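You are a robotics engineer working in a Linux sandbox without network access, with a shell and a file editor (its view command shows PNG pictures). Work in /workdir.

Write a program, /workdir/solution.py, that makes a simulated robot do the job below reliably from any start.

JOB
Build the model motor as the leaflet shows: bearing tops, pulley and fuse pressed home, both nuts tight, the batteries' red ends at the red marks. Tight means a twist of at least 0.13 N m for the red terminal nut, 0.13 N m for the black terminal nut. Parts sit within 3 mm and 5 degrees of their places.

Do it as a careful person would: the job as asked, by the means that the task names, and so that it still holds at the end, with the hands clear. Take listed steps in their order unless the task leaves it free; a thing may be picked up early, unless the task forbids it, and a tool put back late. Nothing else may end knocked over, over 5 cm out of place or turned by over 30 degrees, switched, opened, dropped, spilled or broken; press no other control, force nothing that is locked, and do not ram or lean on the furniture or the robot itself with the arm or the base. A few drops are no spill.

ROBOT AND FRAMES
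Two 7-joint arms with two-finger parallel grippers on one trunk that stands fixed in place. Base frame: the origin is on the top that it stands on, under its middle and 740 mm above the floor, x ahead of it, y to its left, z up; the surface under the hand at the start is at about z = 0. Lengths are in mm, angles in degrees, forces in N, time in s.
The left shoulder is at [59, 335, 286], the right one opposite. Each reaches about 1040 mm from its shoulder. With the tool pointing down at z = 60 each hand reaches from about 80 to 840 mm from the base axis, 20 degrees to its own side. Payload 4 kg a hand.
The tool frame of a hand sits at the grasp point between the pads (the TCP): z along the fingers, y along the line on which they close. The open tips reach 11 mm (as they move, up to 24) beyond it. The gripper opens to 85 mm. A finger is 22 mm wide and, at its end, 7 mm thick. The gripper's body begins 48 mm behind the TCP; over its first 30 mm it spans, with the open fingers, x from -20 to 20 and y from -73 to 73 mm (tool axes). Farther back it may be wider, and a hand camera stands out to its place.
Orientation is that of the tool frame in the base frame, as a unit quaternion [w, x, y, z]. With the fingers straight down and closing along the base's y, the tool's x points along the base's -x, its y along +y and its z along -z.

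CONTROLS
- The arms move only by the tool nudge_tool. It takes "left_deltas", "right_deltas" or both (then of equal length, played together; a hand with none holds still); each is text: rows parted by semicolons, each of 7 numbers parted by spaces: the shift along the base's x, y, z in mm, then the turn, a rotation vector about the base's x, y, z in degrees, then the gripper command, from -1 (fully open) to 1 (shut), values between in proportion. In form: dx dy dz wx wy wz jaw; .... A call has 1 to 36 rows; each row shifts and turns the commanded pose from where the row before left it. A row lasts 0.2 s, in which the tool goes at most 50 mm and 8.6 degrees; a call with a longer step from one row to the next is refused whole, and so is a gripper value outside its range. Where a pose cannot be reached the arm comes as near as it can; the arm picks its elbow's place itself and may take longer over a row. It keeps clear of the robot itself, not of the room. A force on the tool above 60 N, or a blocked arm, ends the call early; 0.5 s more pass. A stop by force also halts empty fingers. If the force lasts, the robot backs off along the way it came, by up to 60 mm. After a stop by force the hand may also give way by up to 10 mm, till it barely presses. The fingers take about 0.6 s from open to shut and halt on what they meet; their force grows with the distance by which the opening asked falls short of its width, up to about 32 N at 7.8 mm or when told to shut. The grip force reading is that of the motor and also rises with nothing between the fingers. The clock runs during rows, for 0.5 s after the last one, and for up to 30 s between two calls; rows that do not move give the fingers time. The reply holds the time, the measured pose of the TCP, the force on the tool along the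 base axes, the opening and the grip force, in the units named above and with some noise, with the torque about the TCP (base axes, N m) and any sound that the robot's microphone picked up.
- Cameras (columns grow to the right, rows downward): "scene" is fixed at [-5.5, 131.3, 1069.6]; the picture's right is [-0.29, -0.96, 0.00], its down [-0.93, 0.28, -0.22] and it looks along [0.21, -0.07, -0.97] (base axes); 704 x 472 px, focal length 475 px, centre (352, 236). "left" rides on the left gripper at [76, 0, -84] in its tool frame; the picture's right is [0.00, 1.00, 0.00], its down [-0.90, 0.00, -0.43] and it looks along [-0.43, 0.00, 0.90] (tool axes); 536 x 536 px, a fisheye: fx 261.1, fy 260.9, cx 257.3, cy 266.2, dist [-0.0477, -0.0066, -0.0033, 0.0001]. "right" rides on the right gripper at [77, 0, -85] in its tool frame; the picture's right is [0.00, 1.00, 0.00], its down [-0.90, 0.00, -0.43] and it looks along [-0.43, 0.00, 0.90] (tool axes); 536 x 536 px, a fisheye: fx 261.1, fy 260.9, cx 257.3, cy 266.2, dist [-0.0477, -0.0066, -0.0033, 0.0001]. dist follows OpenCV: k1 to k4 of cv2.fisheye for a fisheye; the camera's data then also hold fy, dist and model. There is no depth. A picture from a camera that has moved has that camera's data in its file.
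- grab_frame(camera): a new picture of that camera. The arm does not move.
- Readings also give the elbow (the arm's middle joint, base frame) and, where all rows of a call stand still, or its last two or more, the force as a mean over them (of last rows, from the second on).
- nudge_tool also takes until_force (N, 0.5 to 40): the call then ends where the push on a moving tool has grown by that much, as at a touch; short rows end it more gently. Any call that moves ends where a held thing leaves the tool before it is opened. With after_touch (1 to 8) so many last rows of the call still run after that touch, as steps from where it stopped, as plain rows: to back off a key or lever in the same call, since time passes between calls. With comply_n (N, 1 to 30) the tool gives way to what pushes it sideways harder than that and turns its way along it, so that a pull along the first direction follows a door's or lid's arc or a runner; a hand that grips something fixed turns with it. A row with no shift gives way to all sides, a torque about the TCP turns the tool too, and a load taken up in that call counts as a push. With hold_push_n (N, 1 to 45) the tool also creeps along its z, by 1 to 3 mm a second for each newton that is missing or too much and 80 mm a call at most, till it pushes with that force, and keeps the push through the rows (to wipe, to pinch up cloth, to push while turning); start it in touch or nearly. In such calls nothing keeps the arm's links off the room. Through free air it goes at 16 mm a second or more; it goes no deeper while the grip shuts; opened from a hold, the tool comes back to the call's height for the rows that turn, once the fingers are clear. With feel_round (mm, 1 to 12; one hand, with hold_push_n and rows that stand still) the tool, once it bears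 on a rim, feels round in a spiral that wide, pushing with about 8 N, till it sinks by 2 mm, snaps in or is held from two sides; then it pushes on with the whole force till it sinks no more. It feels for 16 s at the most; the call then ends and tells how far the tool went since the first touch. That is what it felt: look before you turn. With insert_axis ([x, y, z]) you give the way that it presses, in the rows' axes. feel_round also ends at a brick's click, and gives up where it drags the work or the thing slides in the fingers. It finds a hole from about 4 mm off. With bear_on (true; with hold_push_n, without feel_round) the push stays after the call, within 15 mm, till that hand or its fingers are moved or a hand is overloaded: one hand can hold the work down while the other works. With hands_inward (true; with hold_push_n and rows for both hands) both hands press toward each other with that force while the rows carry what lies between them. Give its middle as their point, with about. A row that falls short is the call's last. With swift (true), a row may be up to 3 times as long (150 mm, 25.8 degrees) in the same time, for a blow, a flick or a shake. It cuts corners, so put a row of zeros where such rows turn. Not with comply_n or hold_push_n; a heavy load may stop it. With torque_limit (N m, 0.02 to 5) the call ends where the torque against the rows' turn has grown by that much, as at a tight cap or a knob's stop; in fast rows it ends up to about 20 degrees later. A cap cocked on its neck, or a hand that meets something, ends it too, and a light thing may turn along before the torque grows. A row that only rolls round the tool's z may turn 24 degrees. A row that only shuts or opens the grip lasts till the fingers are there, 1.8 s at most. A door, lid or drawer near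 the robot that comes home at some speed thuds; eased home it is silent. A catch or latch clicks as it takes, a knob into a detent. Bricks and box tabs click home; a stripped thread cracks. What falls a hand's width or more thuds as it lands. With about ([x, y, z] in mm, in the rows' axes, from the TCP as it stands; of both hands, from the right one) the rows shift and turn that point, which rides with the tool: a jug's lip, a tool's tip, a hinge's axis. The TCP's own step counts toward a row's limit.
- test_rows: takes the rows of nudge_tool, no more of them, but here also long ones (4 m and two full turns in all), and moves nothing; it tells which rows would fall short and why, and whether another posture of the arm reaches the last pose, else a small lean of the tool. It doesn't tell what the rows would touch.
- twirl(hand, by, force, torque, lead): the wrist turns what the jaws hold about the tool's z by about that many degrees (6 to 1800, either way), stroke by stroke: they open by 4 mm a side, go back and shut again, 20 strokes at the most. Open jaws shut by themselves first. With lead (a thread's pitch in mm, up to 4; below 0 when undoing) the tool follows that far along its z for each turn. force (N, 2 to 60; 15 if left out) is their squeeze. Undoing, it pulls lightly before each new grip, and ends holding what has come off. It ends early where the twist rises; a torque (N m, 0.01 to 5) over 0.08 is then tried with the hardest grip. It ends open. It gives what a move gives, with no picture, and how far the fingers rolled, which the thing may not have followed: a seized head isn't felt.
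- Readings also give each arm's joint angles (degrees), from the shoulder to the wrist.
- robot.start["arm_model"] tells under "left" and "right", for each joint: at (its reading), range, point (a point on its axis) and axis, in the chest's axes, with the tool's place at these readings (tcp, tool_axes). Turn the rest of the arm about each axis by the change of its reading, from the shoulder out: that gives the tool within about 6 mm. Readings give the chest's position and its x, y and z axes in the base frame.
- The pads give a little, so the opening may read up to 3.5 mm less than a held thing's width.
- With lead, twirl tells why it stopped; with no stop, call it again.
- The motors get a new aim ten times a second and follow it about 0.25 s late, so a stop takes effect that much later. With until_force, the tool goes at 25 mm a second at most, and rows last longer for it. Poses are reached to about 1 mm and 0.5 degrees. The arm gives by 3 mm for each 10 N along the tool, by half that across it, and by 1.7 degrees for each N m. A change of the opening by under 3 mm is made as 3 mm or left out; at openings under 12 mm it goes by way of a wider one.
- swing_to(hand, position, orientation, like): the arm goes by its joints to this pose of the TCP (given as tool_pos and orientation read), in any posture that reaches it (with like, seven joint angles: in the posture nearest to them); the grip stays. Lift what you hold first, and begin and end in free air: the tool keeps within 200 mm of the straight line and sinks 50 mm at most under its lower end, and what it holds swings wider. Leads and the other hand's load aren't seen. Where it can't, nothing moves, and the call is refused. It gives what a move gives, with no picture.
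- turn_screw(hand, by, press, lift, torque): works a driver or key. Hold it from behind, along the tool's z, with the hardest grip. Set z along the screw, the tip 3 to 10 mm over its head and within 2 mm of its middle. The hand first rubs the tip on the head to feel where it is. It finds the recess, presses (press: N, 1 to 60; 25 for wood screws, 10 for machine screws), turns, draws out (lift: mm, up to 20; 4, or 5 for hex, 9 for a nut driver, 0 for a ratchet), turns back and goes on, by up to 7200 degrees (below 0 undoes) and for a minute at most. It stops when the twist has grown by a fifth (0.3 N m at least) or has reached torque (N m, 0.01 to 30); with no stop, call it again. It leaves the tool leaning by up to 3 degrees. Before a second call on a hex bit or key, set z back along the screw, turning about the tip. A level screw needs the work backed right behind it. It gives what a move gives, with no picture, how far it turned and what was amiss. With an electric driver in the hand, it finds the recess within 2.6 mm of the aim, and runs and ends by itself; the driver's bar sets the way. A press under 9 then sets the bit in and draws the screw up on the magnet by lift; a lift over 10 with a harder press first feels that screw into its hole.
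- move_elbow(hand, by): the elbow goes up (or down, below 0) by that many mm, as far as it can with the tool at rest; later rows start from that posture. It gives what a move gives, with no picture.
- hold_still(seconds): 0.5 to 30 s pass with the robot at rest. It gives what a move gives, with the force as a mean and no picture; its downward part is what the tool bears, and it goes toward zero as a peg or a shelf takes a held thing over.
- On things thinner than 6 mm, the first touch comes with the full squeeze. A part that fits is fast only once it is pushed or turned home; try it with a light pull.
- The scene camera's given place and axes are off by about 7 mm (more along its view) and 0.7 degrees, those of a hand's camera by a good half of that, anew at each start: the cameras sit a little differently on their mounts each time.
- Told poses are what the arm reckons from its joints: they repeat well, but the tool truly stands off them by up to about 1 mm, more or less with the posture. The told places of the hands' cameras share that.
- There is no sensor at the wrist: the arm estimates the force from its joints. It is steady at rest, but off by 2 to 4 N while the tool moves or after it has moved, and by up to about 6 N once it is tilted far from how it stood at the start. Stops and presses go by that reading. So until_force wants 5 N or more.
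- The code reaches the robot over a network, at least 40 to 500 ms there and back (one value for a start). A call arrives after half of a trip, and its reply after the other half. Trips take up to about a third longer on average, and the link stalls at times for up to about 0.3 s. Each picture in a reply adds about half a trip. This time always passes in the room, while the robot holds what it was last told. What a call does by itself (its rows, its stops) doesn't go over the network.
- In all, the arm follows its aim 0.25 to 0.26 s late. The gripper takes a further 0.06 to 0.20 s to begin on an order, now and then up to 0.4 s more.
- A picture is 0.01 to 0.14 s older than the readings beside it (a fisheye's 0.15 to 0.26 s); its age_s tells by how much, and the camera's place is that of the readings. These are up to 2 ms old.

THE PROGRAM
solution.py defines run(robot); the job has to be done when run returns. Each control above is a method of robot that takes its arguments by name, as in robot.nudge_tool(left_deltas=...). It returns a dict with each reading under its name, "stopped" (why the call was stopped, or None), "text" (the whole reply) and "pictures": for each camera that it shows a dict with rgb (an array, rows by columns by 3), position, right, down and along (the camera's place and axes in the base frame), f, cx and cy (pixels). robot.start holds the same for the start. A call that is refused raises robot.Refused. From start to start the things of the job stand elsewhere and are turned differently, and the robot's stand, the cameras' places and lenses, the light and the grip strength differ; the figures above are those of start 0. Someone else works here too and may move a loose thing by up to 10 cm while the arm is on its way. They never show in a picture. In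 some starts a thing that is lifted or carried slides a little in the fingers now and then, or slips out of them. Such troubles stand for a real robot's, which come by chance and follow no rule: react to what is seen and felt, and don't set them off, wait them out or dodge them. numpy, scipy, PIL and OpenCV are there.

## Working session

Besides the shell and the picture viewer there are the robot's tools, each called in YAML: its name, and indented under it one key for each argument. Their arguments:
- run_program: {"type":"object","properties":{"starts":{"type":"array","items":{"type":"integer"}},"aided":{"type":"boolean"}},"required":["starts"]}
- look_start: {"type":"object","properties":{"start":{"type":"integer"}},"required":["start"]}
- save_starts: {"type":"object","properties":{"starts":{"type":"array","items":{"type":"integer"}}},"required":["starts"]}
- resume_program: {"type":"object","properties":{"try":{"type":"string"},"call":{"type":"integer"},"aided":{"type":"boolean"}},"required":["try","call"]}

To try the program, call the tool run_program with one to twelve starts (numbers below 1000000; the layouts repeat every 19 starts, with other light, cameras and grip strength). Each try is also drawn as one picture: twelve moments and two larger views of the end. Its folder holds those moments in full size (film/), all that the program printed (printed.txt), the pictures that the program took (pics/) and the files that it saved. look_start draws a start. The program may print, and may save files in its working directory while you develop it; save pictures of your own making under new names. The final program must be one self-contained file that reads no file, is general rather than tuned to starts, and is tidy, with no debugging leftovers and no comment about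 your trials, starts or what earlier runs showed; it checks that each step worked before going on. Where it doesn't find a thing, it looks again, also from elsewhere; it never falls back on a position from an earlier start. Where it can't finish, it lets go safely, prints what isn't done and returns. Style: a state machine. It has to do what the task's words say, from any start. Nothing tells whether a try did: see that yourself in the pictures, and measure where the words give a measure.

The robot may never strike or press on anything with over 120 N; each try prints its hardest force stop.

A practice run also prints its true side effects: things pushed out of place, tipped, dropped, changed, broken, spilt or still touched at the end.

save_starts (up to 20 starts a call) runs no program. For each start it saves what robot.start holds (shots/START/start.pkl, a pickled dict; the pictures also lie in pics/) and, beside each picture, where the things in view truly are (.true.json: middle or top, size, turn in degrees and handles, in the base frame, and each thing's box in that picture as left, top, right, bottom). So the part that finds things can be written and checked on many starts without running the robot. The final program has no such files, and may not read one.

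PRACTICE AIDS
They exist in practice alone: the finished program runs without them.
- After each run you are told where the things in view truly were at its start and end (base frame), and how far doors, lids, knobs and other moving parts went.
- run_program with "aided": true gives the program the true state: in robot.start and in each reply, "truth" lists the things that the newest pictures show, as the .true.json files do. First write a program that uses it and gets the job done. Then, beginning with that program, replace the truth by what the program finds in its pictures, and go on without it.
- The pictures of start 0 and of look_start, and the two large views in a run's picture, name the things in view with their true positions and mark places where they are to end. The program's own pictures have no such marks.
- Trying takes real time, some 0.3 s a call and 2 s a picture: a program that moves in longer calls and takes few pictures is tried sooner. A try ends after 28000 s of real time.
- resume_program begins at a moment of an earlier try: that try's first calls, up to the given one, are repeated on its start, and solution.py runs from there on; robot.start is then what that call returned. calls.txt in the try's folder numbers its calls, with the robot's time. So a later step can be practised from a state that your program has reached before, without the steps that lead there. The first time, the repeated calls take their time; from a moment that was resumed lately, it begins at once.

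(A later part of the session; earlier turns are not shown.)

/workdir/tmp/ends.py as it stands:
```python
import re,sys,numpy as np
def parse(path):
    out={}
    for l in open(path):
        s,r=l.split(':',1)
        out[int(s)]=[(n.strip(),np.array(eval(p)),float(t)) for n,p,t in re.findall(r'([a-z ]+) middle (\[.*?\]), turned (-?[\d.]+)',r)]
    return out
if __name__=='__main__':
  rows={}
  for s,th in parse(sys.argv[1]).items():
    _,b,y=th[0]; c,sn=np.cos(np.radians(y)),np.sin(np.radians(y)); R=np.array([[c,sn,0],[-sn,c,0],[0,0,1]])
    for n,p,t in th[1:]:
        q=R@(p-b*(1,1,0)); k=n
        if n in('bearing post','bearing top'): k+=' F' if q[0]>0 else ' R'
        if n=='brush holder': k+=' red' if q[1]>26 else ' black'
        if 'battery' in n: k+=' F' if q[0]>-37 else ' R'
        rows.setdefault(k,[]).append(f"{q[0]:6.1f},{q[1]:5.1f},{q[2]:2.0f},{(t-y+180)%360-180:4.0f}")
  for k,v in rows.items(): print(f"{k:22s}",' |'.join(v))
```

run_program:
  starts: [210,211,212,213,214,215,218,221,222,224]
  aided: false

```text
start 210: the program ran to its end; ended at 2265 s after 983 calls; force stops 0; side effects: none; picture: runs/063_start210/film.png
truly, at the start (base frame, mm): motor base middle [270.0, 41.0, 34.0], turned 167.0 degrees; steel yoke middle [434.0, 219.0, 28.0], turned -90.0 degrees; red magnet middle [305.0, 206.0, 20.0], turned -69.0 degrees; blue magnet middle [389.0, 372.0, 20.0], turned -5.0 degrees; bearing post middle [478.0, 273.0, 31.0], turned 84.0 degrees; bearing post middle [392.0, -223.0, 31.0], turned -109.0 degrees; wound armature middle [443.0, -232.0, 29.0], turned -97.0 degrees; brush holder middle [283.0, -160.0, 29.0], turned -90.0 degrees; brush holder middle [290.0, -329.0, 29.0], turned -18.0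 degrees; fat green battery middle [83.0, 217.0, 13.0], turned 107.0 degrees; fat green battery middle [148.0, 254.0, 13.0], turned -8.0 degrees; bearing top middle [339.0, 263.0, 11.0], turned 150.0 degrees; bearing top middle [394.0, -169.0, 11.0], turned -85.0 degrees; orange pulley middle [389.0, -318.0, 12.0], turned 75.0 degrees; red terminal nut middle [310.0, -275.0, 12.0], turned -90.0 degrees; black terminal nut middle [239.0, -246.0, 12.0], turned 160.0 degrees
truly, at the end (base frame, mm): motor base middle [270.0, 42.0, 34.0], turned 166.0 degrees; steel yoke middle [286.0, 12.0, 37.0], turned -14.0 degrees; red magnet middle [279.0, -15.0, 58.0], turned 166.0 degrees; blue magnet middle [293.0, 39.0, 58.0], turned 166.0 degrees; bearing post middle [203.0, 33.0, 41.0], turned 166.0 degrees; bearing post middle [323.0, 2.0, 41.0], turned -14.0 degrees; wound armature middle [256.0, 20.0, 58.0], turned 171.0 degrees; brush holder middle [226.0, -1.0, 38.0], turned 166.0 degrees; brush holder middle [239.0, 51.0, 38.0], turned -17.0 degrees; fat green battery middle [350.0, 77.0, 27.0], turned 166.0 degrees; fat green battery middle [289.0, 92.0, 27.0], turned 166.0 degrees; bearing top middle [323.0, 2.0, 68.0], turned 165.0 degrees; bearing top middle [203.0, 33.0, 68.0], turned -14.0 degrees; orange pulley middle [186.0, 38.0, 58.0], turned -105.0 degrees; red terminal nut middle [224.0, -10.0, 69.0], turned -17.0 degrees; black terminal nut middle [241.0, 60.0, 69.0], turned -63.0 degrees
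rear battery: the right arm was stopped in row 1 (right hand): the held thing left the tool; the commanded pose is now the measured one
The motor is built.

start 211: the program ran to its end; ended at 2475 s after 1057 calls; force stops 0; side effects: none; picture: runs/063_start211/film.png
truly, at the start (base frame, mm): motor base middle [209.0, 58.0, 34.0], turned -13.0 degrees; steel yoke middle [383.0, 278.0, 28.0], turned -90.0 degrees; red magnet middle [446.0, 462.0, 15.0], turned 175.0 degrees; blue magnet middle [270.0, 270.0, 20.0], turned 62.0 degrees; bearing post middle [357.0, 431.0, 31.0], turned 90.0 degrees; bearing post middle [329.0, -141.0, 31.0], turned 89.0 degrees; wound armature middle [393.0, -182.0, 29.0], turned -97.0 degrees; brush holder middle [233.0, -110.0, 29.0], turned -90.0 degrees; brush holder middle [233.0, -165.0, 29.0], turned -90.0 degrees; fat green battery middle [225.0, 375.0, 18.0], turned -90.0 degrees; fat green battery middle [68.0, 239.0, 13.0], turned 158.0 degrees; bearing top middle [301.0, 353.0, 11.0], turned -48.0 degrees; bearing top middle [281.0, -190.0, 11.0], turned 79.0 degrees; orange pulley middle [307.0, -252.0, 12.0], turned 21.0 degrees; red terminal nut middle [257.0, -301.0, 7.0], turned 93.0 degrees; black terminal nut middle [45.0, -228.0, 7.0], turned -8.0 degrees
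truly, at the end (base frame, mm): motor base middle [217.0, 62.0, 34.0], turned -10.0 degrees; steel yoke middle [198.0, 92.0, 37.0], turned 170.0 degrees; red magnet middle [203.0, 120.0, 58.0], turned -10.0 degrees; blue magnet middle [193.0, 65.0, 58.0], turned 170.0 degrees; bearing post middle [283.0, 77.0, 41.0], turned -10.0 degrees; bearing post middle [161.0, 99.0, 41.0], turned -10.0 degrees; wound armature middle [228.0, 87.0, 58.0], turned -26.0 degrees; brush holder middle [258.0, 109.0, 38.0], turned -10.0 degrees; brush holder middle [249.0, 57.0, 38.0], turned 169.0 degrees; fat green battery middle [140.0, 23.0, 27.0], turned -10.0 degrees; fat green battery middle [201.0, 13.0, 27.0], turned -10.0 degrees; bearing top middle [283.0, 77.0, 68.0], turned 171.0 degrees; bearing top middle [161.0, 99.0, 68.0], turned -9.0 degrees; orange pulley middle [300.0, 75.0, 58.0], turned 80.0 degrees; red terminal nut middle [259.0, 118.0, 69.0], turned -130.0 degrees; black terminal nut middle [247.0, 47.0, 69.0], turned 173.0 degrees
rear bearing top: the part would not go in
black nut: the left arm was stopped (left hand): the held thing left the tool; the commanded pose is now the measured one
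rear battery: the right arm was stopped in row 4 (right hand): the held thing left the tool; the commanded pose is now the measured one
front battery: the left arm was stopped in row 4 (left hand): the held thing left the tool; the commanded pose is now the measured one
The motor is built.

start 212: the program ran to its end; ended at 2423 s after 970 calls; force stops 0; side effects: none; picture: runs/063_start212/film.png
truly, at the start (base frame, mm): motor base middle [336.0, -259.0, 34.0], turned -9.0 degrees; steel yoke middle [433.0, -72.0, 28.0], turned -90.0 degrees; red magnet middle [462.0, -14.0, 20.0], turned 11.0 degrees; blue magnet middle [471.0, 77.0, 20.0], turned -151.0 degrees; bearing post middle [292.0, -8.0, 31.0], turned -81.0 degrees; bearing post middle [385.0, -396.0, 26.0], turned -67.0 degrees; wound armature middle [443.0, -532.0, 29.0], turned -96.0 degrees; brush holder middle [284.0, -460.0, 29.0], turned -90.0 degrees; brush holder middle [284.0, -515.0, 29.0], turned -90.0 degrees; fat green battery middle [127.0, -105.0, 13.0], turned -71.0 degrees; fat green battery middle [275.0, -62.0, 18.0], turned -90.0 degrees; bearing top middle [314.0, -64.0, 11.0], turned 19.0 degrees; bearing top middle [374.0, -540.0, 11.0], turned -134.0 degrees; orange pulley middle [363.0, -617.0, 12.0], turned -23.0 degrees; red terminal nut middle [310.0, -575.0, 12.0], turned -90.0 degrees; black terminal nut middle [91.0, -570.0, 7.0], turned -168.0 degrees
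truly, at the end (base frame, mm): motor base middle [336.0, -259.0, 34.0], turned -9.0 degrees; steel yoke middle [317.0, -229.0, 37.0], turned 170.0 degrees; red magnet middle [322.0, -202.0, 58.0], turned -10.0 degrees; blue magnet middle [313.0, -257.0, 58.0], turned 170.0 degrees; bearing post middle [279.0, -223.0, 41.0], turned -9.0 degrees; bearing post middle [402.0, -243.0, 41.0], turned -9.0 degrees; wound armature middle [348.0, -234.0, 58.0], turned -15.0 degrees; brush holder middle [368.0, -264.0, 38.0], turned 171.0 degrees; brush holder middle [377.0, -212.0, 38.0], turned -10.0 degrees; fat green battery middle [323.0, -311.0, 27.0], turned -10.0 degrees; fat green battery middle [262.0, -299.0, 27.0], turned -11.0 degrees; bearing top middle [279.0, -223.0, 68.0], turned 170.0 degrees; bearing top middle [402.0, -243.0, 68.0], turned -10.0 degrees; orange pulley middle [419.0, -246.0, 58.0], turned 81.0 degrees; red terminal nut middle [378.0, -203.0, 69.0], turned -86.0 degrees; black terminal nut middle [366.0, -274.0, 69.0], turned 98.0 degrees
pulley: the fingers did not close on the part
The motor is built.

start 213: the program ran to its end; ended at 3915 s after 1367 calls; force stops 0; side effects: none; picture: runs/063_start213/film.png
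truly, at the start (base frame, mm): motor base middle [217.0, -11.0, 34.0], turned -175.0 degrees; steel yoke middle [383.0, 178.0, 28.0], turned -90.0 degrees; red magnet middle [263.0, 271.0, 20.0], turned 87.0 degrees; blue magnet middle [302.0, 329.0, 20.0], turned -121.0 degrees; bearing post middle [297.0, 170.0, 32.0], turned -90.0 degrees; bearing post middle [344.0, -274.0, 31.0], turned -167.0 degrees; wound armature middle [393.0, -282.0, 29.0], turned -98.0 degrees; brush holder middle [395.0, -159.0, 24.0], turned -99.0 degrees; brush holder middle [249.0, -396.0, 24.0], turned 128.0 degrees; fat green battery middle [99.0, 184.0, 13.0], turned 68.0 degrees; fat green battery middle [184.0, 266.0, 18.0], turned 72.0 degrees; bearing top middle [300.0, 251.0, 11.0], turned 71.0 degrees; bearing top middle [300.0, -247.0, 11.0], turned 138.0 degrees; orange pulley middle [308.0, -370.0, 12.0], turned 99.0 degrees; red terminal nut middle [260.0, -325.0, 12.0], turned -90.0 degrees; black terminal nut middle [143.0, -333.0, 9.0], turned 90.0 degrees
truly, at the end (base frame, mm): motor base middle [217.0, -12.0, 34.0], turned -175.0 degrees; steel yoke middle [243.0, -36.0, 37.0], turned 5.0 degrees; red magnet middle [246.0, -64.0, 58.0], turned 5.0 degrees; blue magnet middle [241.0, -8.0, 58.0], turned 5.0 degrees; bearing post middle [158.0, -44.0, 41.0], turned 5.0 degrees; bearing post middle [281.0, -32.0, 41.0], turned -175.0 degrees; wound armature middle [213.0, -39.0, 58.0], turned -175.0 degrees; brush holder middle [190.0, -67.0, 38.0], turned -175.0 degrees; brush holder middle [185.0, -15.0, 38.0], turned 3.0 degrees; fat green battery middle [99.0, 184.0, 13.0], turned 68.0 degrees; fat green battery middle [184.0, 266.0, 18.0], turned 72.0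 degrees; bearing top middle [281.0, -32.0, 68.0], turned 5.0 degrees; bearing top middle [158.0, -44.0, 68.0], turned -175.0 degrees; orange pulley middle [140.0, -45.0, 58.0], turned 95.0 degrees; red terminal nut middle [191.0, -77.0, 69.0], turned -14.0 degrees; black terminal nut middle [184.0, -5.0, 69.0], turned 96.0 degrees
black side brush holder: the right arm was stopped (right hand): the held thing left the tool; the commanded pose is now the measured one
red nut: the fingers did not close on the part
red nut: the part is not where it was
black nut: the part is not in its seat
black nut: there is no way to take the part
black nut: the part is not where it was
black nut: the fingers did not close on the part
black nut: the left arm was stopped in row 4 (left hand): the held thing left the tool; the commanded pose is now the measured one
black nut: the part is not where it was
black nut: the nut would not come tight
Not done: black nut, fuse, rear battery, front battery

start 214: the program ran to its end; ended at 2808 s after 1113 calls; force stops 0; side effects: none; picture: runs/063_start214/film.png
truly, at the start (base frame, mm): motor base middle [282.0, 55.0, 34.0], turned -178.0 degrees; steel yoke middle [433.0, 228.0, 28.0], turned -90.0 degrees; red magnet middle [443.0, 168.0, 15.0], turned 170.0 degrees; blue magnet middle [330.0, 300.0, 20.0], turned -6.0 degrees; bearing post middle [404.0, 280.0, 31.0], turned 25.0 degrees; bearing post middle [303.0, -93.0, 26.0], turned 51.0 degrees; wound armature middle [443.0, -232.0, 29.0], turned -97.0 degrees; brush holder middle [283.0, -160.0, 29.0], turned -90.0 degrees; brush holder middle [283.0, -215.0, 29.0], turned -90.0 degrees; fat green battery middle [243.0, 374.0, 18.0], turned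 145.0 degrees; fat green battery middle [242.0, 211.0, 18.0], turned -62.0 degrees; bearing top middle [313.0, 227.0, 11.0], turned 15.0 degrees; bearing top middle [356.0, -201.0, 11.0], turned -37.0 degrees; orange pulley middle [375.0, -319.0, 12.0], turned -36.0 degrees; red terminal nut middle [310.0, -275.0, 12.0], turned -90.0 degrees; black terminal nut middle [104.0, -261.0, 7.0], turned 40.0 degrees
truly, at the end (base frame, mm): motor base middle [278.0, 60.0, 34.0], turned 179.0 degrees; steel yoke middle [302.0, 34.0, 37.0], turned 179.0 degrees; red magnet middle [301.0, 6.0, 58.0], turned -1.0 degrees; blue magnet middle [303.0, 61.0, 58.0], turned 179.0 degrees; bearing post middle [340.0, 33.0, 41.0], turned -2.0 degrees; bearing post middle [216.0, 36.0, 41.0], turned 178.0 degrees; wound armature middle [270.0, 34.0, 58.0], turned 172.0 degrees; brush holder middle [245.0, 9.0, 38.0], turned 177.0 degrees; brush holder middle [246.0, 62.0, 38.0], turned -4.0 degrees; fat green battery middle [285.0, 112.0, 27.0], turned 178.0 degrees; fat green battery middle [348.0, 110.0, 27.0], turned 178.0 degrees; bearing top middle [216.0, 36.0, 68.0], turned -2.0 degrees; bearing top middle [340.0, 33.0, 68.0], turned 178.0 degrees; orange pulley middle [198.0, 36.0, 58.0], turned 89.0 degrees; red terminal nut middle [245.0, -1.0, 69.0], turned -83.0 degrees; black terminal nut middle [247.0, 71.0, 69.0], turned -131.0 degrees
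rear bearing top: the fingers did not close on the part
front bearing top: the part is not where it was
pulley: the fingers did not close on the part
front battery: the right arm was stopped in row 1 (right hand): the held thing left the tool; the commanded pose is now the measured one
The motor is built.

start 215: the program ran to its end; ended at 3014 s after 1202 calls; force stops 0; side effects: none; picture: runs/063_start215/film.png
truly, at the start (base frame, mm): motor base middle [219.0, -5.0, 34.0], turned -30.0 degrees; steel yoke middle [383.0, 178.0, 28.0], turned -90.0 degrees; red magnet middle [390.0, 295.0, 20.0], turned 96.0 degrees; blue magnet middle [424.0, 273.0, 20.0], turned 79.0 degrees; bearing post middle [251.0, 286.0, 31.0], turned 163.0 degrees; bearing post middle [334.0, -95.0, 7.0], turned -100.0 degrees; wound armature middle [393.0, -282.0, 29.0], turned -82.0 degrees; brush holder middle [233.0, -210.0, 29.0], turned -90.0 degrees; brush holder middle [350.0, -396.0, 24.0], turned 132.0 degrees; fat green battery middle [67.0, 170.0, 13.0], turned 179.0 degrees; fat green battery middle [43.0, 231.0, 13.0], turned 44.0 degrees; bearing top middle [277.0, 234.0, 11.0], turned 132.0 degrees; bearing top middle [297.0, -262.0, 11.0], turned -90.0 degrees; orange pulley middle [325.0, -335.0, 12.0], turned -90.0 degrees; red terminal nut middle [255.0, -377.0, 12.0], turned 68.0 degrees; black terminal nut middle [210.0, -431.0, 9.0], turned 144.0 degrees
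truly, at the end (base frame, mm): motor base middle [219.0, -6.0, 34.0], turned -31.0 degrees; steel yoke middle [212.0, 29.0, 37.0], turned 150.0 degrees; red magnet middle [226.0, 53.0, 58.0], turned 150.0 degrees; blue magnet middle [198.0, 5.0, 58.0], turned 150.0 degrees; bearing post middle [179.0, 48.0, 41.0], turned -31.0 degrees; bearing post middle [286.0, -15.0, 41.0], turned -31.0 degrees; wound armature middle [238.0, 13.0, 58.0], turned -36.0 degrees; brush holder middle [247.0, -22.0, 38.0], turned 149.0 degrees; brush holder middle [273.0, 23.0, 38.0], turned -31.0 degrees; fat green battery middle [134.0, -16.0, 27.0], turned -31.0 degrees; fat green battery middle [188.0, -46.0, 27.0], turned -30.0 degrees; bearing top middle [179.0, 48.0, 68.0], turned 149.0 degrees; bearing top middle [286.0, -15.0, 68.0], turned 149.0 degrees; orange pulley middle [300.0, -24.0, 58.0], turned -121.0 degrees; red terminal nut middle [278.0, 31.0, 69.0], turned -26.0 degrees; black terminal nut middle [242.0, -31.0, 69.0], turned 49.0 degrees
rear bearing top: the right arm was stopped in row 3 (right hand): the held thing left the tool; the commanded pose is now the measured one
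front bearing top: the fingers did not close on the part
front bearing top: the part is not where it was
red nut: the left arm was stopped (left hand): the held thing left the tool; the commanded pose is now the measured one
The motor is built.

start 218: the program ran to its end; ended at 3798 s after 1556 calls; force stops 0; side effects: none; picture: runs/063_start218/film.png
truly, at the start (base frame, mm): motor base middle [327.0, 15.0, 34.0], turned -99.0 degrees; steel yoke middle [433.0, 228.0, 28.0], turned -90.0 degrees; red magnet middle [288.0, 384.0, 20.0], turned 155.0 degrees; blue magnet middle [505.0, 317.0, 15.0], turned 81.0 degrees; bearing post middle [305.0, 269.0, 31.0], turned -21.0 degrees; bearing post middle [347.0, -160.0, 32.0], turned -90.0 degrees; wound armature middle [443.0, -232.0, 29.0], turned -98.0 degrees; brush holder middle [304.0, -281.0, 29.0], turned 129.0 degrees; brush holder middle [283.0, -215.0, 29.0], turned -90.0 degrees; fat green battery middle [275.0, 325.0, 18.0], turned -90.0 degrees; fat green battery middle [250.0, 286.0, 18.0], turned -179.0 degrees; bearing top middle [382.0, 282.0, 11.0], turned 129.0 degrees; bearing top middle [349.0, -229.0, 11.0], turned 71.0 degrees; orange pulley middle [375.0, -285.0, 12.0], turned -90.0 degrees; red terminal nut middle [296.0, -352.0, 9.0], turned -148.0 degrees; black terminal nut middle [242.0, -315.0, 12.0], turned 43.0 degrees
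truly, at the end (base frame, mm): motor base middle [321.0, 13.0, 34.0], turned -102.0 degrees; steel yoke middle [352.0, 31.0, 37.0], turned 78.0 degrees; red magnet middle [379.0, 25.0, 58.0], turned 78.0 degrees; blue magnet middle [325.0, 37.0, 58.0], turned 78.0 degrees; bearing post middle [360.0, 68.0, 41.0], turned 78.0 degrees; bearing post middle [334.0, -53.0, 41.0], turned 78.0 degrees; wound armature middle [346.0, 1.0, 58.0], turned -111.0 degrees; brush holder middle [366.0, -29.0, 38.0], turned -102.0 degrees; brush holder middle [314.0, -18.0, 38.0], turned 78.0 degrees; fat green battery middle [270.0, 28.0, 27.0], turned -102.0 degrees; fat green battery middle [286.0, 90.0, 27.0], turned -103.0 degrees; bearing top middle [360.0, 68.0, 68.0], turned -102.0 degrees; bearing top middle [334.0, -53.0, 68.0], turned -102.0 degrees; orange pulley middle [330.0, -70.0, 58.0], turned -12.0 degrees; red terminal nut middle [375.0, -31.0, 69.0], turned -89.0 degrees; black terminal nut middle [305.0, -16.0, 69.0], turned -151.0 degrees
rear post: the right arm was stopped in row 4 (right hand): the held thing left the tool; the commanded pose is now the measured one
black side brush holder: the part would not go in
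black side brush holder: the part is not where it was
red nut: the left arm was stopped in row 4 (left hand): the held thing left the tool; the commanded pose is now the measured one
red nut: the right arm was stopped (right hand): the held thing left the tool; the commanded pose is now the measured one
red nut: the left arm fell 90 mm short
black nut: the left arm was stopped (left hand): the held thing left the tool; the commanded pose is now the measured one
fuse: the right arm was stopped in row 4 (right hand): the held thing left the tool; the commanded pose is now the measured one
fuse: the part would not go in
fuse: the fingers did not close on the part
The motor is built.

start 221: the program ran to its end; ended at 2330 s after 943 calls; force stops 0; side effects: none; picture: runs/063_start221/film.png
truly, at the start (base frame, mm): motor base middle [281.0, 60.0, 34.0], turned 14.0 degrees; steel yoke middle [444.0, 279.0, 28.0], turned -3.0 degrees; red magnet middle [397.0, 429.0, 20.0], turned 64.0 degrees; blue magnet middle [313.0, 278.0, 20.0], turned -39.0 degrees; bearing post middle [382.0, 291.0, 31.0], turned -36.0 degrees; bearing post middle [390.0, -113.0, 31.0], turned 8.0 degrees; wound armature middle [443.0, -182.0, 29.0], turned -96.0 degrees; brush holder middle [446.0, -51.0, 8.0], turned -125.0 degrees; brush holder middle [283.0, -165.0, 29.0], turned -90.0 degrees; fat green battery middle [246.0, 360.0, 18.0], turned -92.0 degrees; fat green battery middle [153.0, 425.0, 13.0], turned 113.0 degrees; bearing top middle [318.0, 372.0, 11.0], turned 179.0 degrees; bearing top middle [374.0, -174.0, 11.0], turned -93.0 degrees; orange pulley middle [361.0, -269.0, 12.0], turned -106.0 degrees; red terminal nut middle [310.0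, -225.0, 12.0], turned -90.0 degrees; black terminal nut middle [168.0, -197.0, 7.0], turned 69.0 degrees
truly, at the end (base frame, mm): motor base middle [281.0, 61.0, 34.0], turned 14.0 degrees; steel yoke middle [251.0, 81.0, 37.0], turned 14.0 degrees; red magnet middle [244.0, 108.0, 58.0], turned 14.0 degrees; blue magnet middle [258.0, 54.0, 58.0], turned -166.0 degrees; bearing post middle [335.0, 101.0, 41.0], turned 14.0 degrees; bearing post middle [214.0, 71.0, 41.0], turned 14.0 degrees; wound armature middle [281.0, 88.0, 58.0], turned 6.0 degrees; brush holder middle [312.0, 68.0, 38.0], turned -166.0 degrees; brush holder middle [299.0, 120.0, 38.0], turned 12.0 degrees; fat green battery middle [226.0, -6.0, 27.0], turned 14.0 degrees; fat green battery middle [288.0, 8.0, 27.0], turned 14.0 degrees; bearing top middle [335.0, 101.0, 68.0], turned -166.0 degrees; bearing top middle [214.0, 71.0, 68.0], turned 14.0 degrees; orange pulley middle [351.0, 106.0, 58.0], turned -76.0 degrees; red terminal nut middle [297.0, 129.0, 69.0], turned -122.0 degrees; black terminal nut middle [314.0, 59.0, 69.0], turned -79.0 degrees
front bearing top: the part is not where it was
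The motor is built.

start 222: the program ran to its end; ended at 2840 s after 1235 calls; force stops 0; side effects: none; picture: runs/063_start222/film.png
truly, at the start (base frame, mm): motor base middle [283.0, -87.0, 34.0], turned -88.0 degrees; steel yoke middle [433.0, 128.0, 28.0], turned -90.0 degrees; red magnet middle [324.0, 259.0, 20.0], turned 100.0 degrees; blue magnet middle [342.0, 208.0, 20.0], turned -14.0 degrees; bearing post middle [416.0, 181.0, 31.0], turned -166.0 degrees; bearing post middle [393.0, -344.0, 31.0], turned -65.0 degrees; wound armature middle [443.0, -332.0, 29.0], turned -137.0 degrees; brush holder middle [284.0, -260.0, 29.0], turned -90.0 degrees; brush holder middle [284.0, -315.0, 29.0], turned -90.0 degrees; fat green battery middle [53.0, 240.0, 13.0], turned 157.0 degrees; fat green battery middle [275.0, 138.0, 18.0], turned -90.0 degrees; bearing top middle [312.0, 159.0, 11.0], turned 3.0 degrees; bearing top middle [347.0, -312.0, 11.0], turned -90.0 degrees; orange pulley middle [348.0, -388.0, 12.0], turned -99.0 degrees; red terminal nut middle [323.0, -522.0, 9.0], turned -89.0 degrees; black terminal nut middle [204.0, -450.0, 7.0], turned 158.0 degrees
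truly, at the end (base frame, mm): motor base middle [284.0, -86.0, 34.0], turned -88.0 degrees; steel yoke middle [309.0, -61.0, 37.0], turned 92.0 degrees; red magnet middle [336.0, -61.0, 58.0], turned 92.0 degrees; blue magnet middle [281.0, -63.0, 58.0], turned 92.0 degrees; bearing post middle [308.0, -23.0, 41.0], turned -88.0 degrees; bearing post middle [312.0, -147.0, 41.0], turned -88.0 degrees; wound armature middle [310.0, -92.0, 58.0], turned -92.0 degrees; brush holder middle [337.0, -117.0, 38.0], turned -88.0 degrees; brush holder middle [284.0, -118.0, 38.0], turned 91.0 degrees; fat green battery middle [231.0, -81.0, 27.0], turned -88.0 degrees; fat green battery middle [229.0, -20.0, 27.0], turned -88.0 degrees; bearing top middle [308.0, -23.0, 68.0], turned 92.0 degrees; bearing top middle [312.0, -147.0, 68.0], turned -88.0 degrees; orange pulley middle [313.0, -165.0, 58.0], turned -178.0 degrees; red terminal nut middle [347.0, -116.0, 69.0], turned 134.0 degrees; black terminal nut middle [275.0, -118.0, 69.0], turned 108.0 degrees
red magnet: the part is not in its seat
rear bearing top: the part is not where it was
red nut: the right arm was stopped (right hand): the held thing left the tool; the commanded pose is now the measured one
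The motor is built.

start 224: the program ran to its end; ended at 2558 s after 1157 calls; force stops 0; side effects: none; picture: runs/063_start224/film.png
truly, at the start (base frame, mm): motor base middle [280.0, 38.0, 34.0], turned -96.0 degrees; steel yoke middle [383.0, 228.0, 28.0], turned -90.0 degrees; red magnet middle [376.0, 279.0, 20.0], turned -119.0 degrees; blue magnet middle [340.0, 305.0, 20.0], turned -88.0 degrees; bearing post middle [297.0, 220.0, 32.0], turned -90.0 degrees; bearing post middle [349.0, -208.0, 31.0], turned -161.0 degrees; wound armature middle [393.0, -232.0, 29.0], turned -98.0 degrees; brush holder middle [233.0, -160.0, 29.0], turned -90.0 degrees; brush holder middle [282.0, -272.0, 29.0], turned -3.0 degrees; fat green battery middle [186.0, 334.0, 18.0], turned -104.0 degrees; fat green battery middle [111.0, 237.0, 13.0], turned -71.0 degrees; bearing top middle [273.0, 260.0, 11.0], turned -31.0 degrees; bearing top middle [296.0, -231.0, 11.0], turned -105.0 degrees; orange pulley middle [325.0, -285.0, 12.0], turned -90.0 degrees; red terminal nut middle [284.0, -282.0, 12.0], turned -95.0 degrees; black terminal nut middle [236.0, -282.0, 12.0], turned 37.0 degrees
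truly, at the end (base frame, mm): motor base middle [274.0, 36.0, 34.0], turned -100.0 degrees; steel yoke middle [303.0, 55.0, 37.0], turned 80.0 degrees; red magnet middle [331.0, 50.0, 58.0], turned -100.0 degrees; blue magnet middle [276.0, 59.0, 58.0], turned 80.0 degrees; bearing post middle [310.0, 92.0, 41.0], turned 81.0 degrees; bearing post middle [289.0, -30.0, 41.0], turned -100.0 degrees; wound armature middle [298.0, 25.0, 58.0], turned -94.0 degrees; brush holder middle [268.0, 4.0, 38.0], turned 78.0 degrees; brush holder middle [320.0, -4.0, 38.0], turned -102.0 degrees; fat green battery middle [223.0, 51.0, 27.0], turned -100.0 degrees; fat green battery middle [233.0, 111.0, 27.0], turned -100.0 degrees; bearing top middle [310.0, 92.0, 68.0], turned -99.0 degrees; bearing top middle [289.0, -30.0, 68.0], turned 80.0 degrees; orange pulley middle [286.0, -46.0, 58.0], turned -10.0 degrees; red terminal nut middle [330.0, -6.0, 69.0], turned 126.0 degrees; black terminal nut middle [259.0, 6.0, 69.0], turned -76.0 degrees
rear post: the fingers did not close on the part
red nut: the part has not been found
The motor is built.
```

```bash
cd /workdir && cat > tmp/e063.txt <<'EOF'
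210: motor base middle [270.0, 42.0, 34.0], turned 166.0 degrees; steel yoke middle [286.0, 12.0, 37.0], turned -14.0 degrees; red magnet middle [279.0, -15.0, 58.0], turned 166.0 degrees; blue magnet middle [293.0, 39.0, 58.0], turned 166.0 degrees; bearing post middle [203.0, 33.0, 41.0], turned 166.0 degrees; bearing post middle [323.0, 2.0, 41.0], turned -14.0 degrees; brush holder middle [226.0, -1.0, 38.0], turned 166.0 degrees; brush holder middle [239.0, 51.0, 38.0], turned -17.0 degrees; fat green battery middle [350.0, 77.0, 27.0], turned 166.0 degrees; fat green battery middle [289.0, 92.0, 27.0], turned 166.0 degrees; orange pulley middle [186.0, 38.0, 58.0], turned -105.0 degrees
211: motor base middle [217.0, 62.0, 34.0], turned -10.0 degrees; steel yoke middle [198.0, 92.0, 37.0], turned 170.0 degrees; red magnet middle [203.0, 120.0, 58.0], turned -10.0 degrees; blue magnet middle [193.0, 65.0, 58.0], turned 170.0 degrees; bearing post middle [283.0, 77.0, 41.0], turned -10.0 degrees; bearing post middle [161.0, 99.0, 41.0], turned -10.0 degrees; brush holder middle [258.0, 109.0, 38.0], turned -10.0 degrees; brush holder middle [249.0, 57.0, 38.0], turned 169.0 degrees; fat green battery middle [140.0, 23.0, 27.0], turned -10.0 degrees; fat green battery middle [201.0, 13.0, 27.0], turned -10.0 degrees; orange pulley middle [300.0, 75.0, 58.0], turned 80.0 degrees
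212: motor base middle [336.0, -259.0, 34.0], turned -9.0 degrees; steel yoke middle [317.0, -229.0, 37.0], turned 170.0 degrees; red magnet middle [322.0, -202.0, 58.0], turned -10.0 degrees; blue magnet middle [313.0, -257.0, 58.0], turned 170.0 degrees; bearing post middle [279.0, -223.0, 41.0], turned -9.0 degrees; bearing post middle [402.0, -243.0, 41.0], turned -9.0 degrees; brush holder middle [368.0, -264.0, 38.0], turned 171.0 degrees; brush holder middle [377.0, -212.0, 38.0], turned -10.0 degrees; fat green battery middle [323.0, -311.0, 27.0], turned -10.0 degrees; fat green battery middle [262.0, -299.0, 27.0], turned -11.0 degrees; orange pulley middle [419.0, -246.0, 58.0], turned 81.0 degrees
214: motor base middle [278.0, 60.0, 34.0], turned 179.0 degrees; steel yoke middle [302.0, 34.0, 37.0], turned 179.0 degrees; red magnet middle [301.0, 6.0, 58.0], turned -1.0 degrees; blue magnet middle [303.0, 61.0, 58.0], turned 179.0 degrees; bearing post middle [340.0, 33.0, 41.0], turned -2.0 degrees; bearing post middle [216.0, 36.0, 41.0], turned 178.0 degrees; brush holder middle [245.0, 9.0, 38.0], turned 177.0 degrees; brush holder middle [246.0, 62.0, 38.0], turned -4.0 degrees; fat green battery middle [285.0, 112.0, 27.0], turned 178.0 degrees; fat green battery middle [348.0, 110.0, 27.0], turned 178.0 degrees; orange pulley middle [198.0, 36.0, 58.0], turned 89.0 degrees
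215: motor base middle [219.0, -6.0, 34.0], turned -31.0 degrees; steel yoke middle [212.0, 29.0, 37.0], turned 150.0 degrees; red magnet middle [226.0, 53.0, 58.0], turned 150.0 degrees; blue magnet middle [198.0, 5.0, 58.0], turned 150.0 degrees; bearing post middle [179.0, 48.0, 41.0], turned -31.0 degrees; bearing post middle [286.0, -15.0, 41.0], turned -31.0 degrees; brush holder middle [247.0, -22.0, 38.0], turned 149.0 degrees; brush holder middle [273.0, 23.0, 38.0], turned -31.0 degrees; fat green battery middle [134.0, -16.0, 27.0], turned -31.0 degrees; fat green battery middle [188.0, -46.0, 27.0], turned -30.0 degrees; orange pulley middle [300.0, -24.0, 58.0], turned -121.0 degrees
218: motor base middle [321.0, 13.0, 34.0], turned -102.0 degrees; steel yoke middle [352.0, 31.0, 37.0], turned 78.0 degrees; red magnet middle [379.0, 25.0, 58.0], turned 78.0 degrees; blue magnet middle [325.0, 37.0, 58.0], turned 78.0 degrees; bearing post middle [360.0, 68.0, 41.0], turned 78.0 degrees; bearing post middle [334.0, -53.0, 41.0], turned 78.0 degrees; brush holder middle [366.0, -29.0, 38.0], turned -102.0 degrees; brush holder middle [314.0, -18.0, 38.0], turned 78.0 degrees; fat green battery middle [270.0, 28.0, 27.0], turned -102.0 degrees; fat green battery middle [286.0, 90.0, 27.0], turned -103.0 degrees; orange pulley middle [330.0, -70.0, 58.0], turned -12.0 degrees
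221: motor base middle [281.0, 61.0, 34.0], turned 14.0 degrees; steel yoke middle [251.0, 81.0, 37.0], turned 14.0 degrees; red magnet middle [244.0, 108.0, 58.0], turned 14.0 degrees; blue magnet middle [258.0, 54.0, 58.0], turned -166.0 degrees; bearing post middle [335.0, 101.0, 41.0], turned 14.0 degrees; bearing post middle [214.0, 71.0, 41.0], turned 14.0 degrees; brush holder middle [312.0, 68.0, 38.0], turned -166.0 degrees; brush holder middle [299.0, 120.0, 38.0], turned 12.0 degrees; fat green battery middle [226.0, -6.0, 27.0], turned 14.0 degrees; fat green battery middle [288.0, 8.0, 27.0], turned 14.0 degrees; orange pulley middle [351.0, 106.0, 58.0], turned -76.0 degrees
222: motor base middle [284.0, -86.0, 34.0], turned -88.0 degrees; steel yoke middle [309.0, -61.0, 37.0], turned 92.0 degrees; red magnet middle [336.0, -61.0, 58.0], turned 92.0 degrees; blue magnet middle [281.0, -63.0, 58.0], turned 92.0 degrees; bearing post middle [308.0, -23.0, 41.0], turned -88.0 degrees; bearing post middle [312.0, -147.0, 41.0], turned -88.0 degrees; brush holder middle [337.0, -117.0, 38.0], turned -88.0 degrees; brush holder middle [284.0, -118.0, 38.0], turned 91.0 degrees; fat green battery middle [231.0, -81.0, 27.0], turned -88.0 degrees; fat green battery middle [229.0, -20.0, 27.0], turned -88.0 degrees; orange pulley middle [313.0, -165.0, 58.0], turned -178.0 degrees
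224: motor base middle [274.0, 36.0, 34.0], turned -100.0 degrees; steel yoke middle [303.0, 55.0, 37.0], turned 80.0 degrees; red magnet middle [331.0, 50.0, 58.0], turned -100.0 degrees; blue magnet middle [276.0, 59.0, 58.0], turned 80.0 degrees; bearing post middle [310.0, 92.0, 41.0], turned 81.0 degrees; bearing post middle [289.0, -30.0, 41.0], turned -100.0 degrees; brush holder middle [268.0, 4.0, 38.0], turned 78.0 degrees; brush holder middle [320.0, -4.0, 38.0], turned -102.0 degrees; fat green battery middle [223.0, 51.0, 27.0], turned -100.0 degrees; fat green battery middle [233.0, 111.0, 27.0], turned -100.0 degrees; orange pulley middle [286.0, -46.0, 58.0], turned -10.0 degrees
EOF
python tmp/ends.py tmp/e063.txt; timeout 60 ./py tmp/endfit.py tmp/e063.txt 063; for d in runs/063_start*; do echo "$d: $(awk '{ if ($4=="twirl") printf "%.0f ", $2-p; else if (l=="twirl") printf "| "; p=$2; l=$4 }' $d/calls.txt)"; done; md5sum solution.py runs/063_start210/solution.py
```

```text
steel yoke              -22.8, 25.2,37,-180 | -23.9, 26.2,37,-180 | -23.5, 26.7,37, 179 | -24.5, 25.6,37,   0 | -24.0, 26.4,37,-179 | -24.1, 26.6,37,-180 | -24.3, 26.7,37,   0 | -24.1, 25.9,37,-180 | -23.7, 25.3,37,-180
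red magnet              -22.5, 53.1,58,   0 | -23.9, 54.7,58,   0 | -22.7, 54.1,58,  -1 | -23.9, 53.6,58,-180 | -24.4, 54.2,58,-179 | -23.8, 54.2,58,-180 | -24.5, 54.6,58,   0 | -23.2, 52.8,58,-180 | -23.7, 53.7,58,   0
blue magnet             -23.0, -2.7,58,   0 | -24.2, -1.2,58,-180 | -23.0, -1.6,58, 179 | -25.0, -1.4,58,   0 | -23.7, -1.4,58,-179 | -24.3, -1.1,58,-180 | -24.0, -1.2,58,-180 | -23.1, -2.2,58,-180 | -23.0, -2.0,58,-180
bearing post F           62.8, 24.9,41,   0 |  62.4, 26.2,41,   0 |  62.7, 26.1,41,   0 |  61.6, 25.1,41,  -1 |  62.1, 26.8,41,   0 |  61.9, 26.4,41,-180 |  62.1, 25.7,41,   0 |  61.9, 25.9,41,   0 |  62.4, 26.2,41,   0
bearing post R          -61.1, 26.0,41,-180 | -61.6, 26.7,41,   0 | -61.9, 26.6,41,   0 | -62.5, 25.9,41, 179 | -62.1, 25.7,41,   0 | -61.9, 26.7,41,-180 | -62.6, 25.9,41,   0 | -62.1, 26.2,41,   0 | -61.4, 25.7,41,-179
brush holder red         32.3, 52.4,38,   0 |  32.2, 53.4,38,   0 |  33.1, 52.8,38,  -1 |  32.1, 51.6,38,  -2 |  31.4, 52.7,38,   0 |  31.7, 52.7,38,   0 |  31.7, 52.9,38,  -2 |  32.8, 51.9,38,   0 |  31.4, 52.2,38,  -2
brush holder black       32.3, -1.2,38, 177 |  32.4,  0.6,38, 179 |  32.4,  0.1,38,-180 |  32.0, -1.4,38, 177 |  32.2,  0.7,38,-180 |  31.8, -0.4,38,-180 |  31.8, -0.7,38,-180 |  32.0, -1.1,38, 179 |  32.6, -0.4,38, 178
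fat green battery R     -69.2,-53.3,27,   0 | -69.1,-51.8,27,   0 | -66.8,-51.1,27,  -2 | -69.1,-51.2,27,  -1 | -67.7,-52.3,27,   0 | -68.0,-50.2,27,  -1 | -69.6,-51.7,27,   0 | -67.9,-52.7,27,   0 | -66.7,-53.4,27,   0
fat green battery F      -6.3,-53.1,27,   0 |  -7.2,-51.0,27,   0 |  -4.7,-53.4,27,  -1 |  -6.1,-52.1,27,  -1 |  -6.0,-50.3,27,   1 |  -4.1,-53.0,27,   0 |  -6.0,-53.1,27,   0 |  -6.8,-52.8,27,   0 |  -5.9,-52.8,27,   0
orange pulley            80.5, 24.2,58,  89 |  79.5, 27.2,58,  90 |  79.9, 25.8,58,  90 |  79.6, 25.4,58, -90 |  78.7, 26.3,58, -90 |  79.3, 26.1,58,  90 |  78.8, 26.7,58, -90 |  80.0, 26.2,58, -90 |  78.7, 26.1,58,  90
210: armatur [ 8.1 25.7 58.2] 0.51; pulley [80.3 25.4 58.2] 0.62; fuse [ 55.9 -52.5  25.4] 0.64; rear ba [-69.  -52.8  26. ] 0.55; front b [ -6.4 -52.1  27.7] 0.55;
211: armatur [ 7.6 26.6 58. ] 0.65; pulley [79.8 26.6 57.8] 0.73; fuse [ 56.2 -52.4  24.9] 0.76; rear ba [-68.7 -52.2  27. ] 0.73; front b [ -6.9 -51.5  27.1] 0.67;
212: armatur [ 7.3 26.1 57.8] 0.68; pulley [79.6 26.2 58.4] 0.72; fuse [ 56.2 -52.4  24.3] 0.73; rear ba [-67.  -51.8  26.4] 0.76; front b [ -5.  -53.3  26.7] 0.76;
214: armatur [ 7.8 26.2 57.9] 0.63; pulley [79.9 26.1 58.2] 0.73; fuse [ 55.6 -52.2  24.9] 0.72; rear ba [-68.5 -51.3  26.7] 0.69; front b [ -6.  -51.5  27.2] 0.68;
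215: armatur [ 7.  25.9 57.8] 0.66; pulley [79.1 25.8 58.1] 0.60; fuse [ 56.  -52.4  24.2] 0.81; rear ba [-68.6 -52.2  26.1] 0.77; front b [ -6.3 -50.5  27. ] 0.66;
218: armatur [ 7.2 26.7 57.8] 0.59; pulley [79.8 26.3 57.9] 0.68; fuse [ 56.2 -52.4  24.5] 0.73; rear ba [-67.8 -50.8  27.1] 0.66; front b [ -3.9 -52.6  26.9] 0.72;
221: armatur [ 6.8 26.3 57.9] 0.64; pulley [79.1 26.3 57.8] 0.75; fuse [ 56.2 -52.2  24.7] 0.66; rear ba [-68.9 -52.   26.9] 0.75; front b [ -6.3 -53.3  26.8] 0.68;
222: armatur [ 7.4 26.1 58. ] 0.61; pulley [79.8 26.5 58.3] 0.68; fuse [ 55.8 -52.2  24.3] 0.73; rear ba [-68.2 -52.   26.6] 0.67; front b [ -7.2 -52.2  26.7] 0.66;
224: armatur [ 6.9 25.7 57.9] 0.63; pulley [79.  25.5 58.3] 0.71; fuse [ 55.6 -52.4  24.4] 0.72; rear ba [-67.6 -52.7  26.9] 0.73; front b [ -7. -53.  27.] 0.75;
runs/063_start210: 22 | 64 63 12 11 | 22 | 64 64 12 11 11 | 
runs/063_start211: 22 | 62 76 11 11 | 31 | 61 76 12 11 11 | 
runs/063_start212: 32 | 60 66 27 11 12 | 33 | 61 78 12 11 | 
runs/063_start213: 22 | 62 85 11 11 | 36 | 61 76 44 71 63 71 | 60 71 62 67 71 66 | 
runs/063_start214: 32 | 64 39 30 11 12 | 22 | 64 60 25 14 14 14 20 15 11 | 
runs/063_start215: 22 | 72 75 13 11 12 | 32 | 61 86 12 11 13 56 12 19 15 31 13 37 | 11 13 33 11 | 
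runs/063_start218: 22 | 65 64 12 12 11 | 31 | 72 74 12 11 | 
runs/063_start221: 32 | 62 72 27 11 11 | 32 | 61 78 47 11 11 | 
runs/063_start222: 22 | 64 65 11 11 | 31 | 60 79 14 13 11 11 | 
runs/063_start224: 31 | 71 63 25 14 15 11 15 12 20 | 32 | 60 77 12 12 11 | 
2f85905ad43756a0249143b3e42ba431  solution.py
2f85905ad43756a0249143b3e42ba431  runs/063_start210/solution.py
```

View /workdir/tmp/a.png

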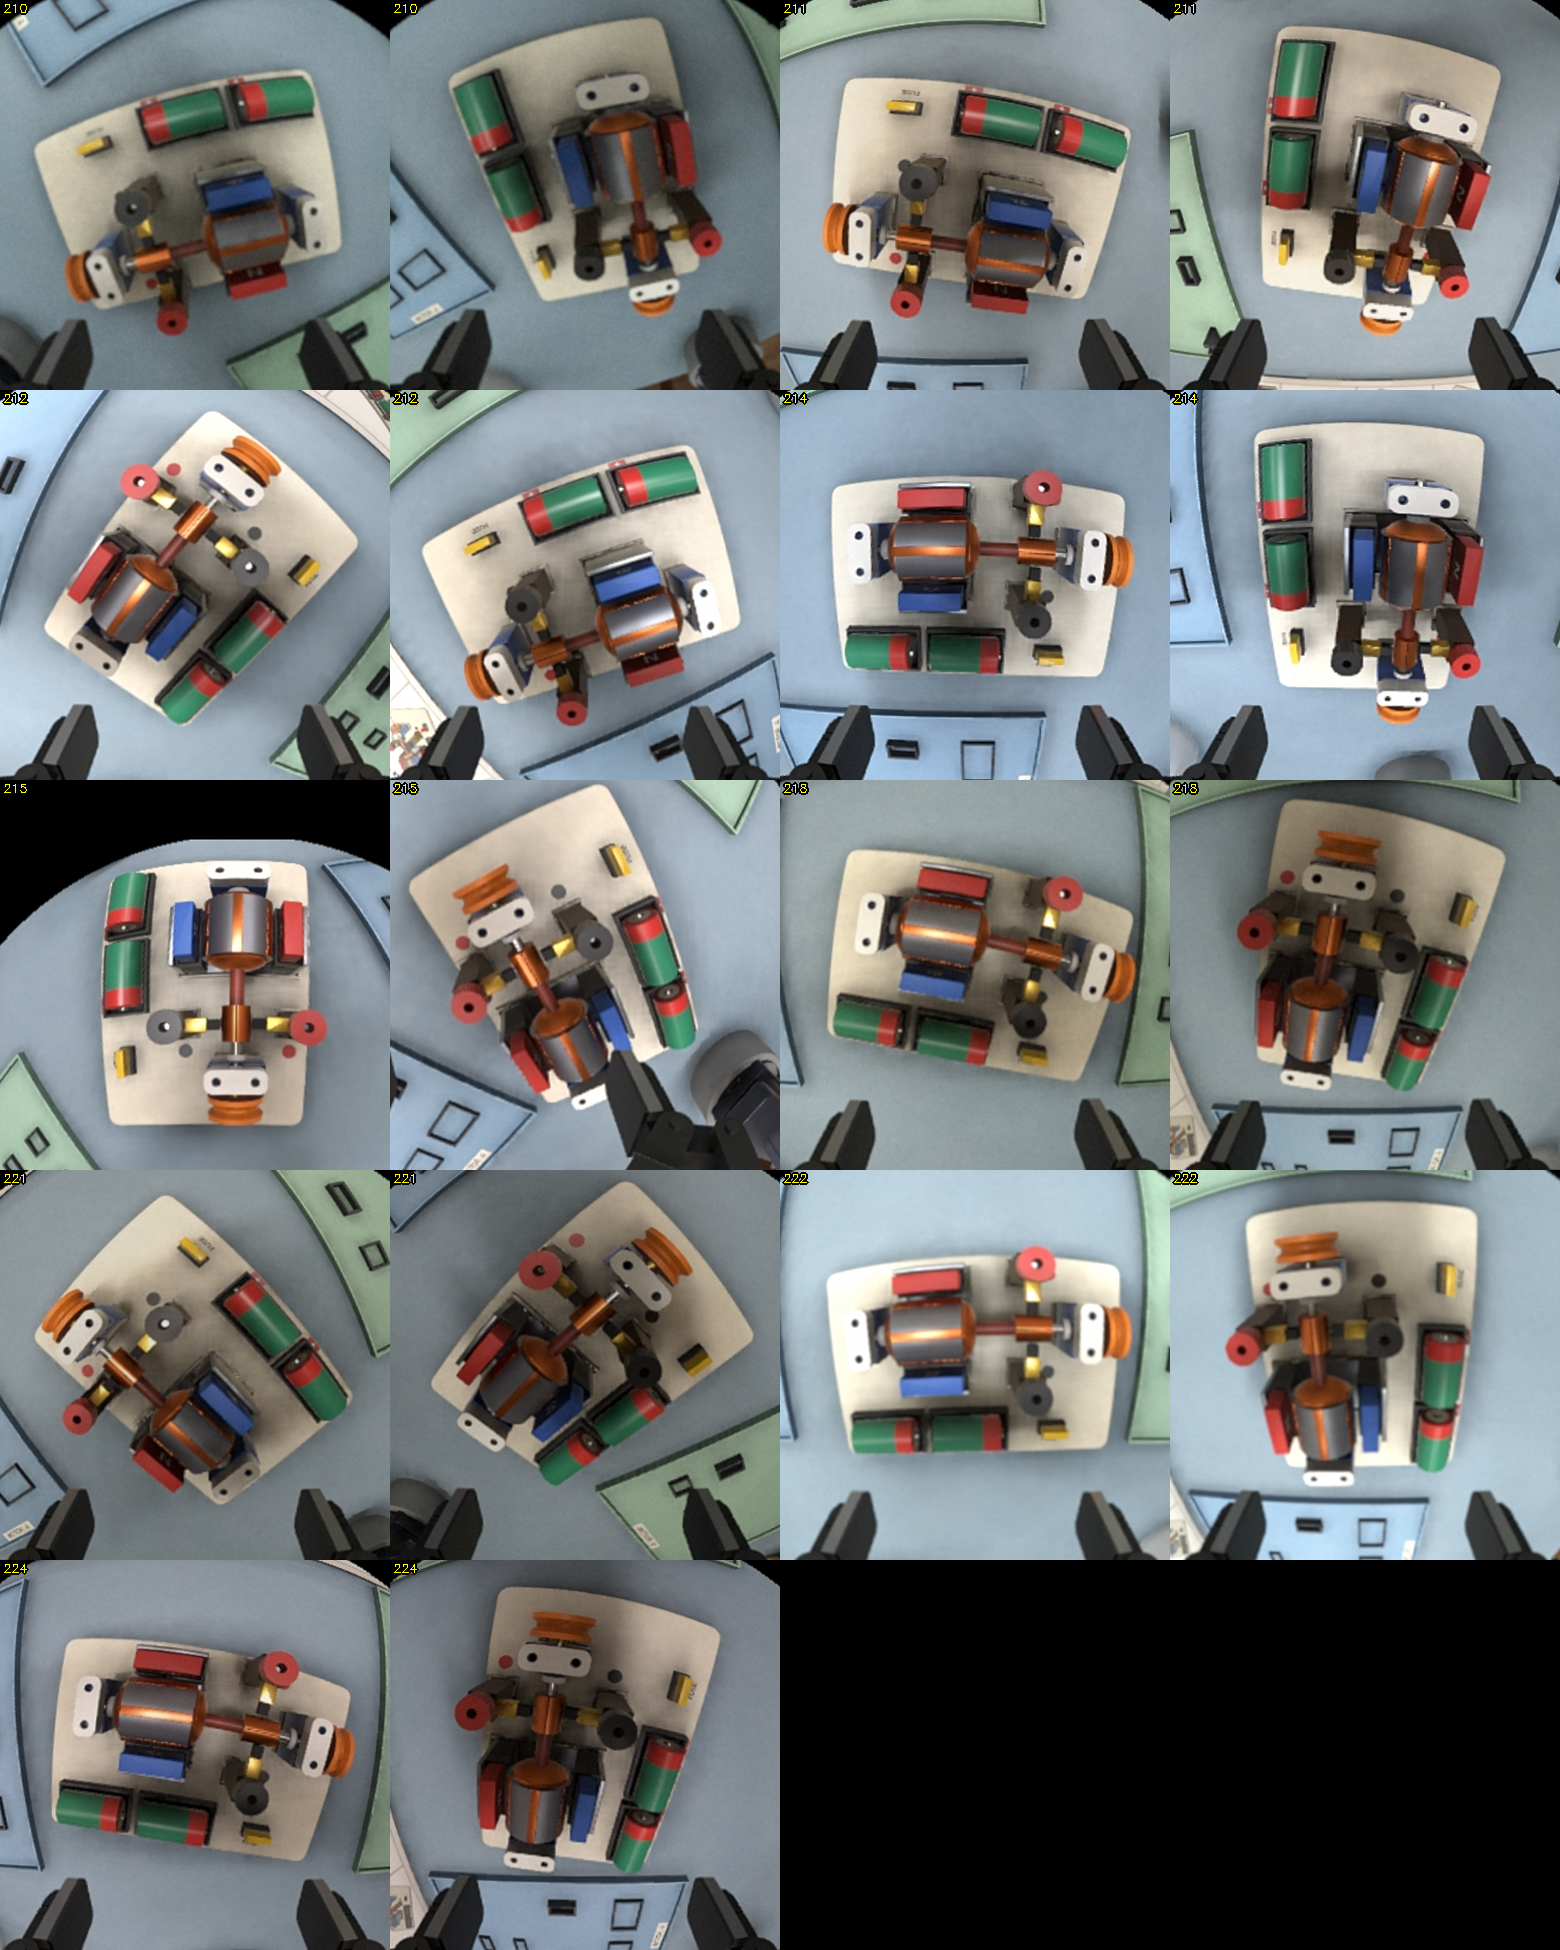

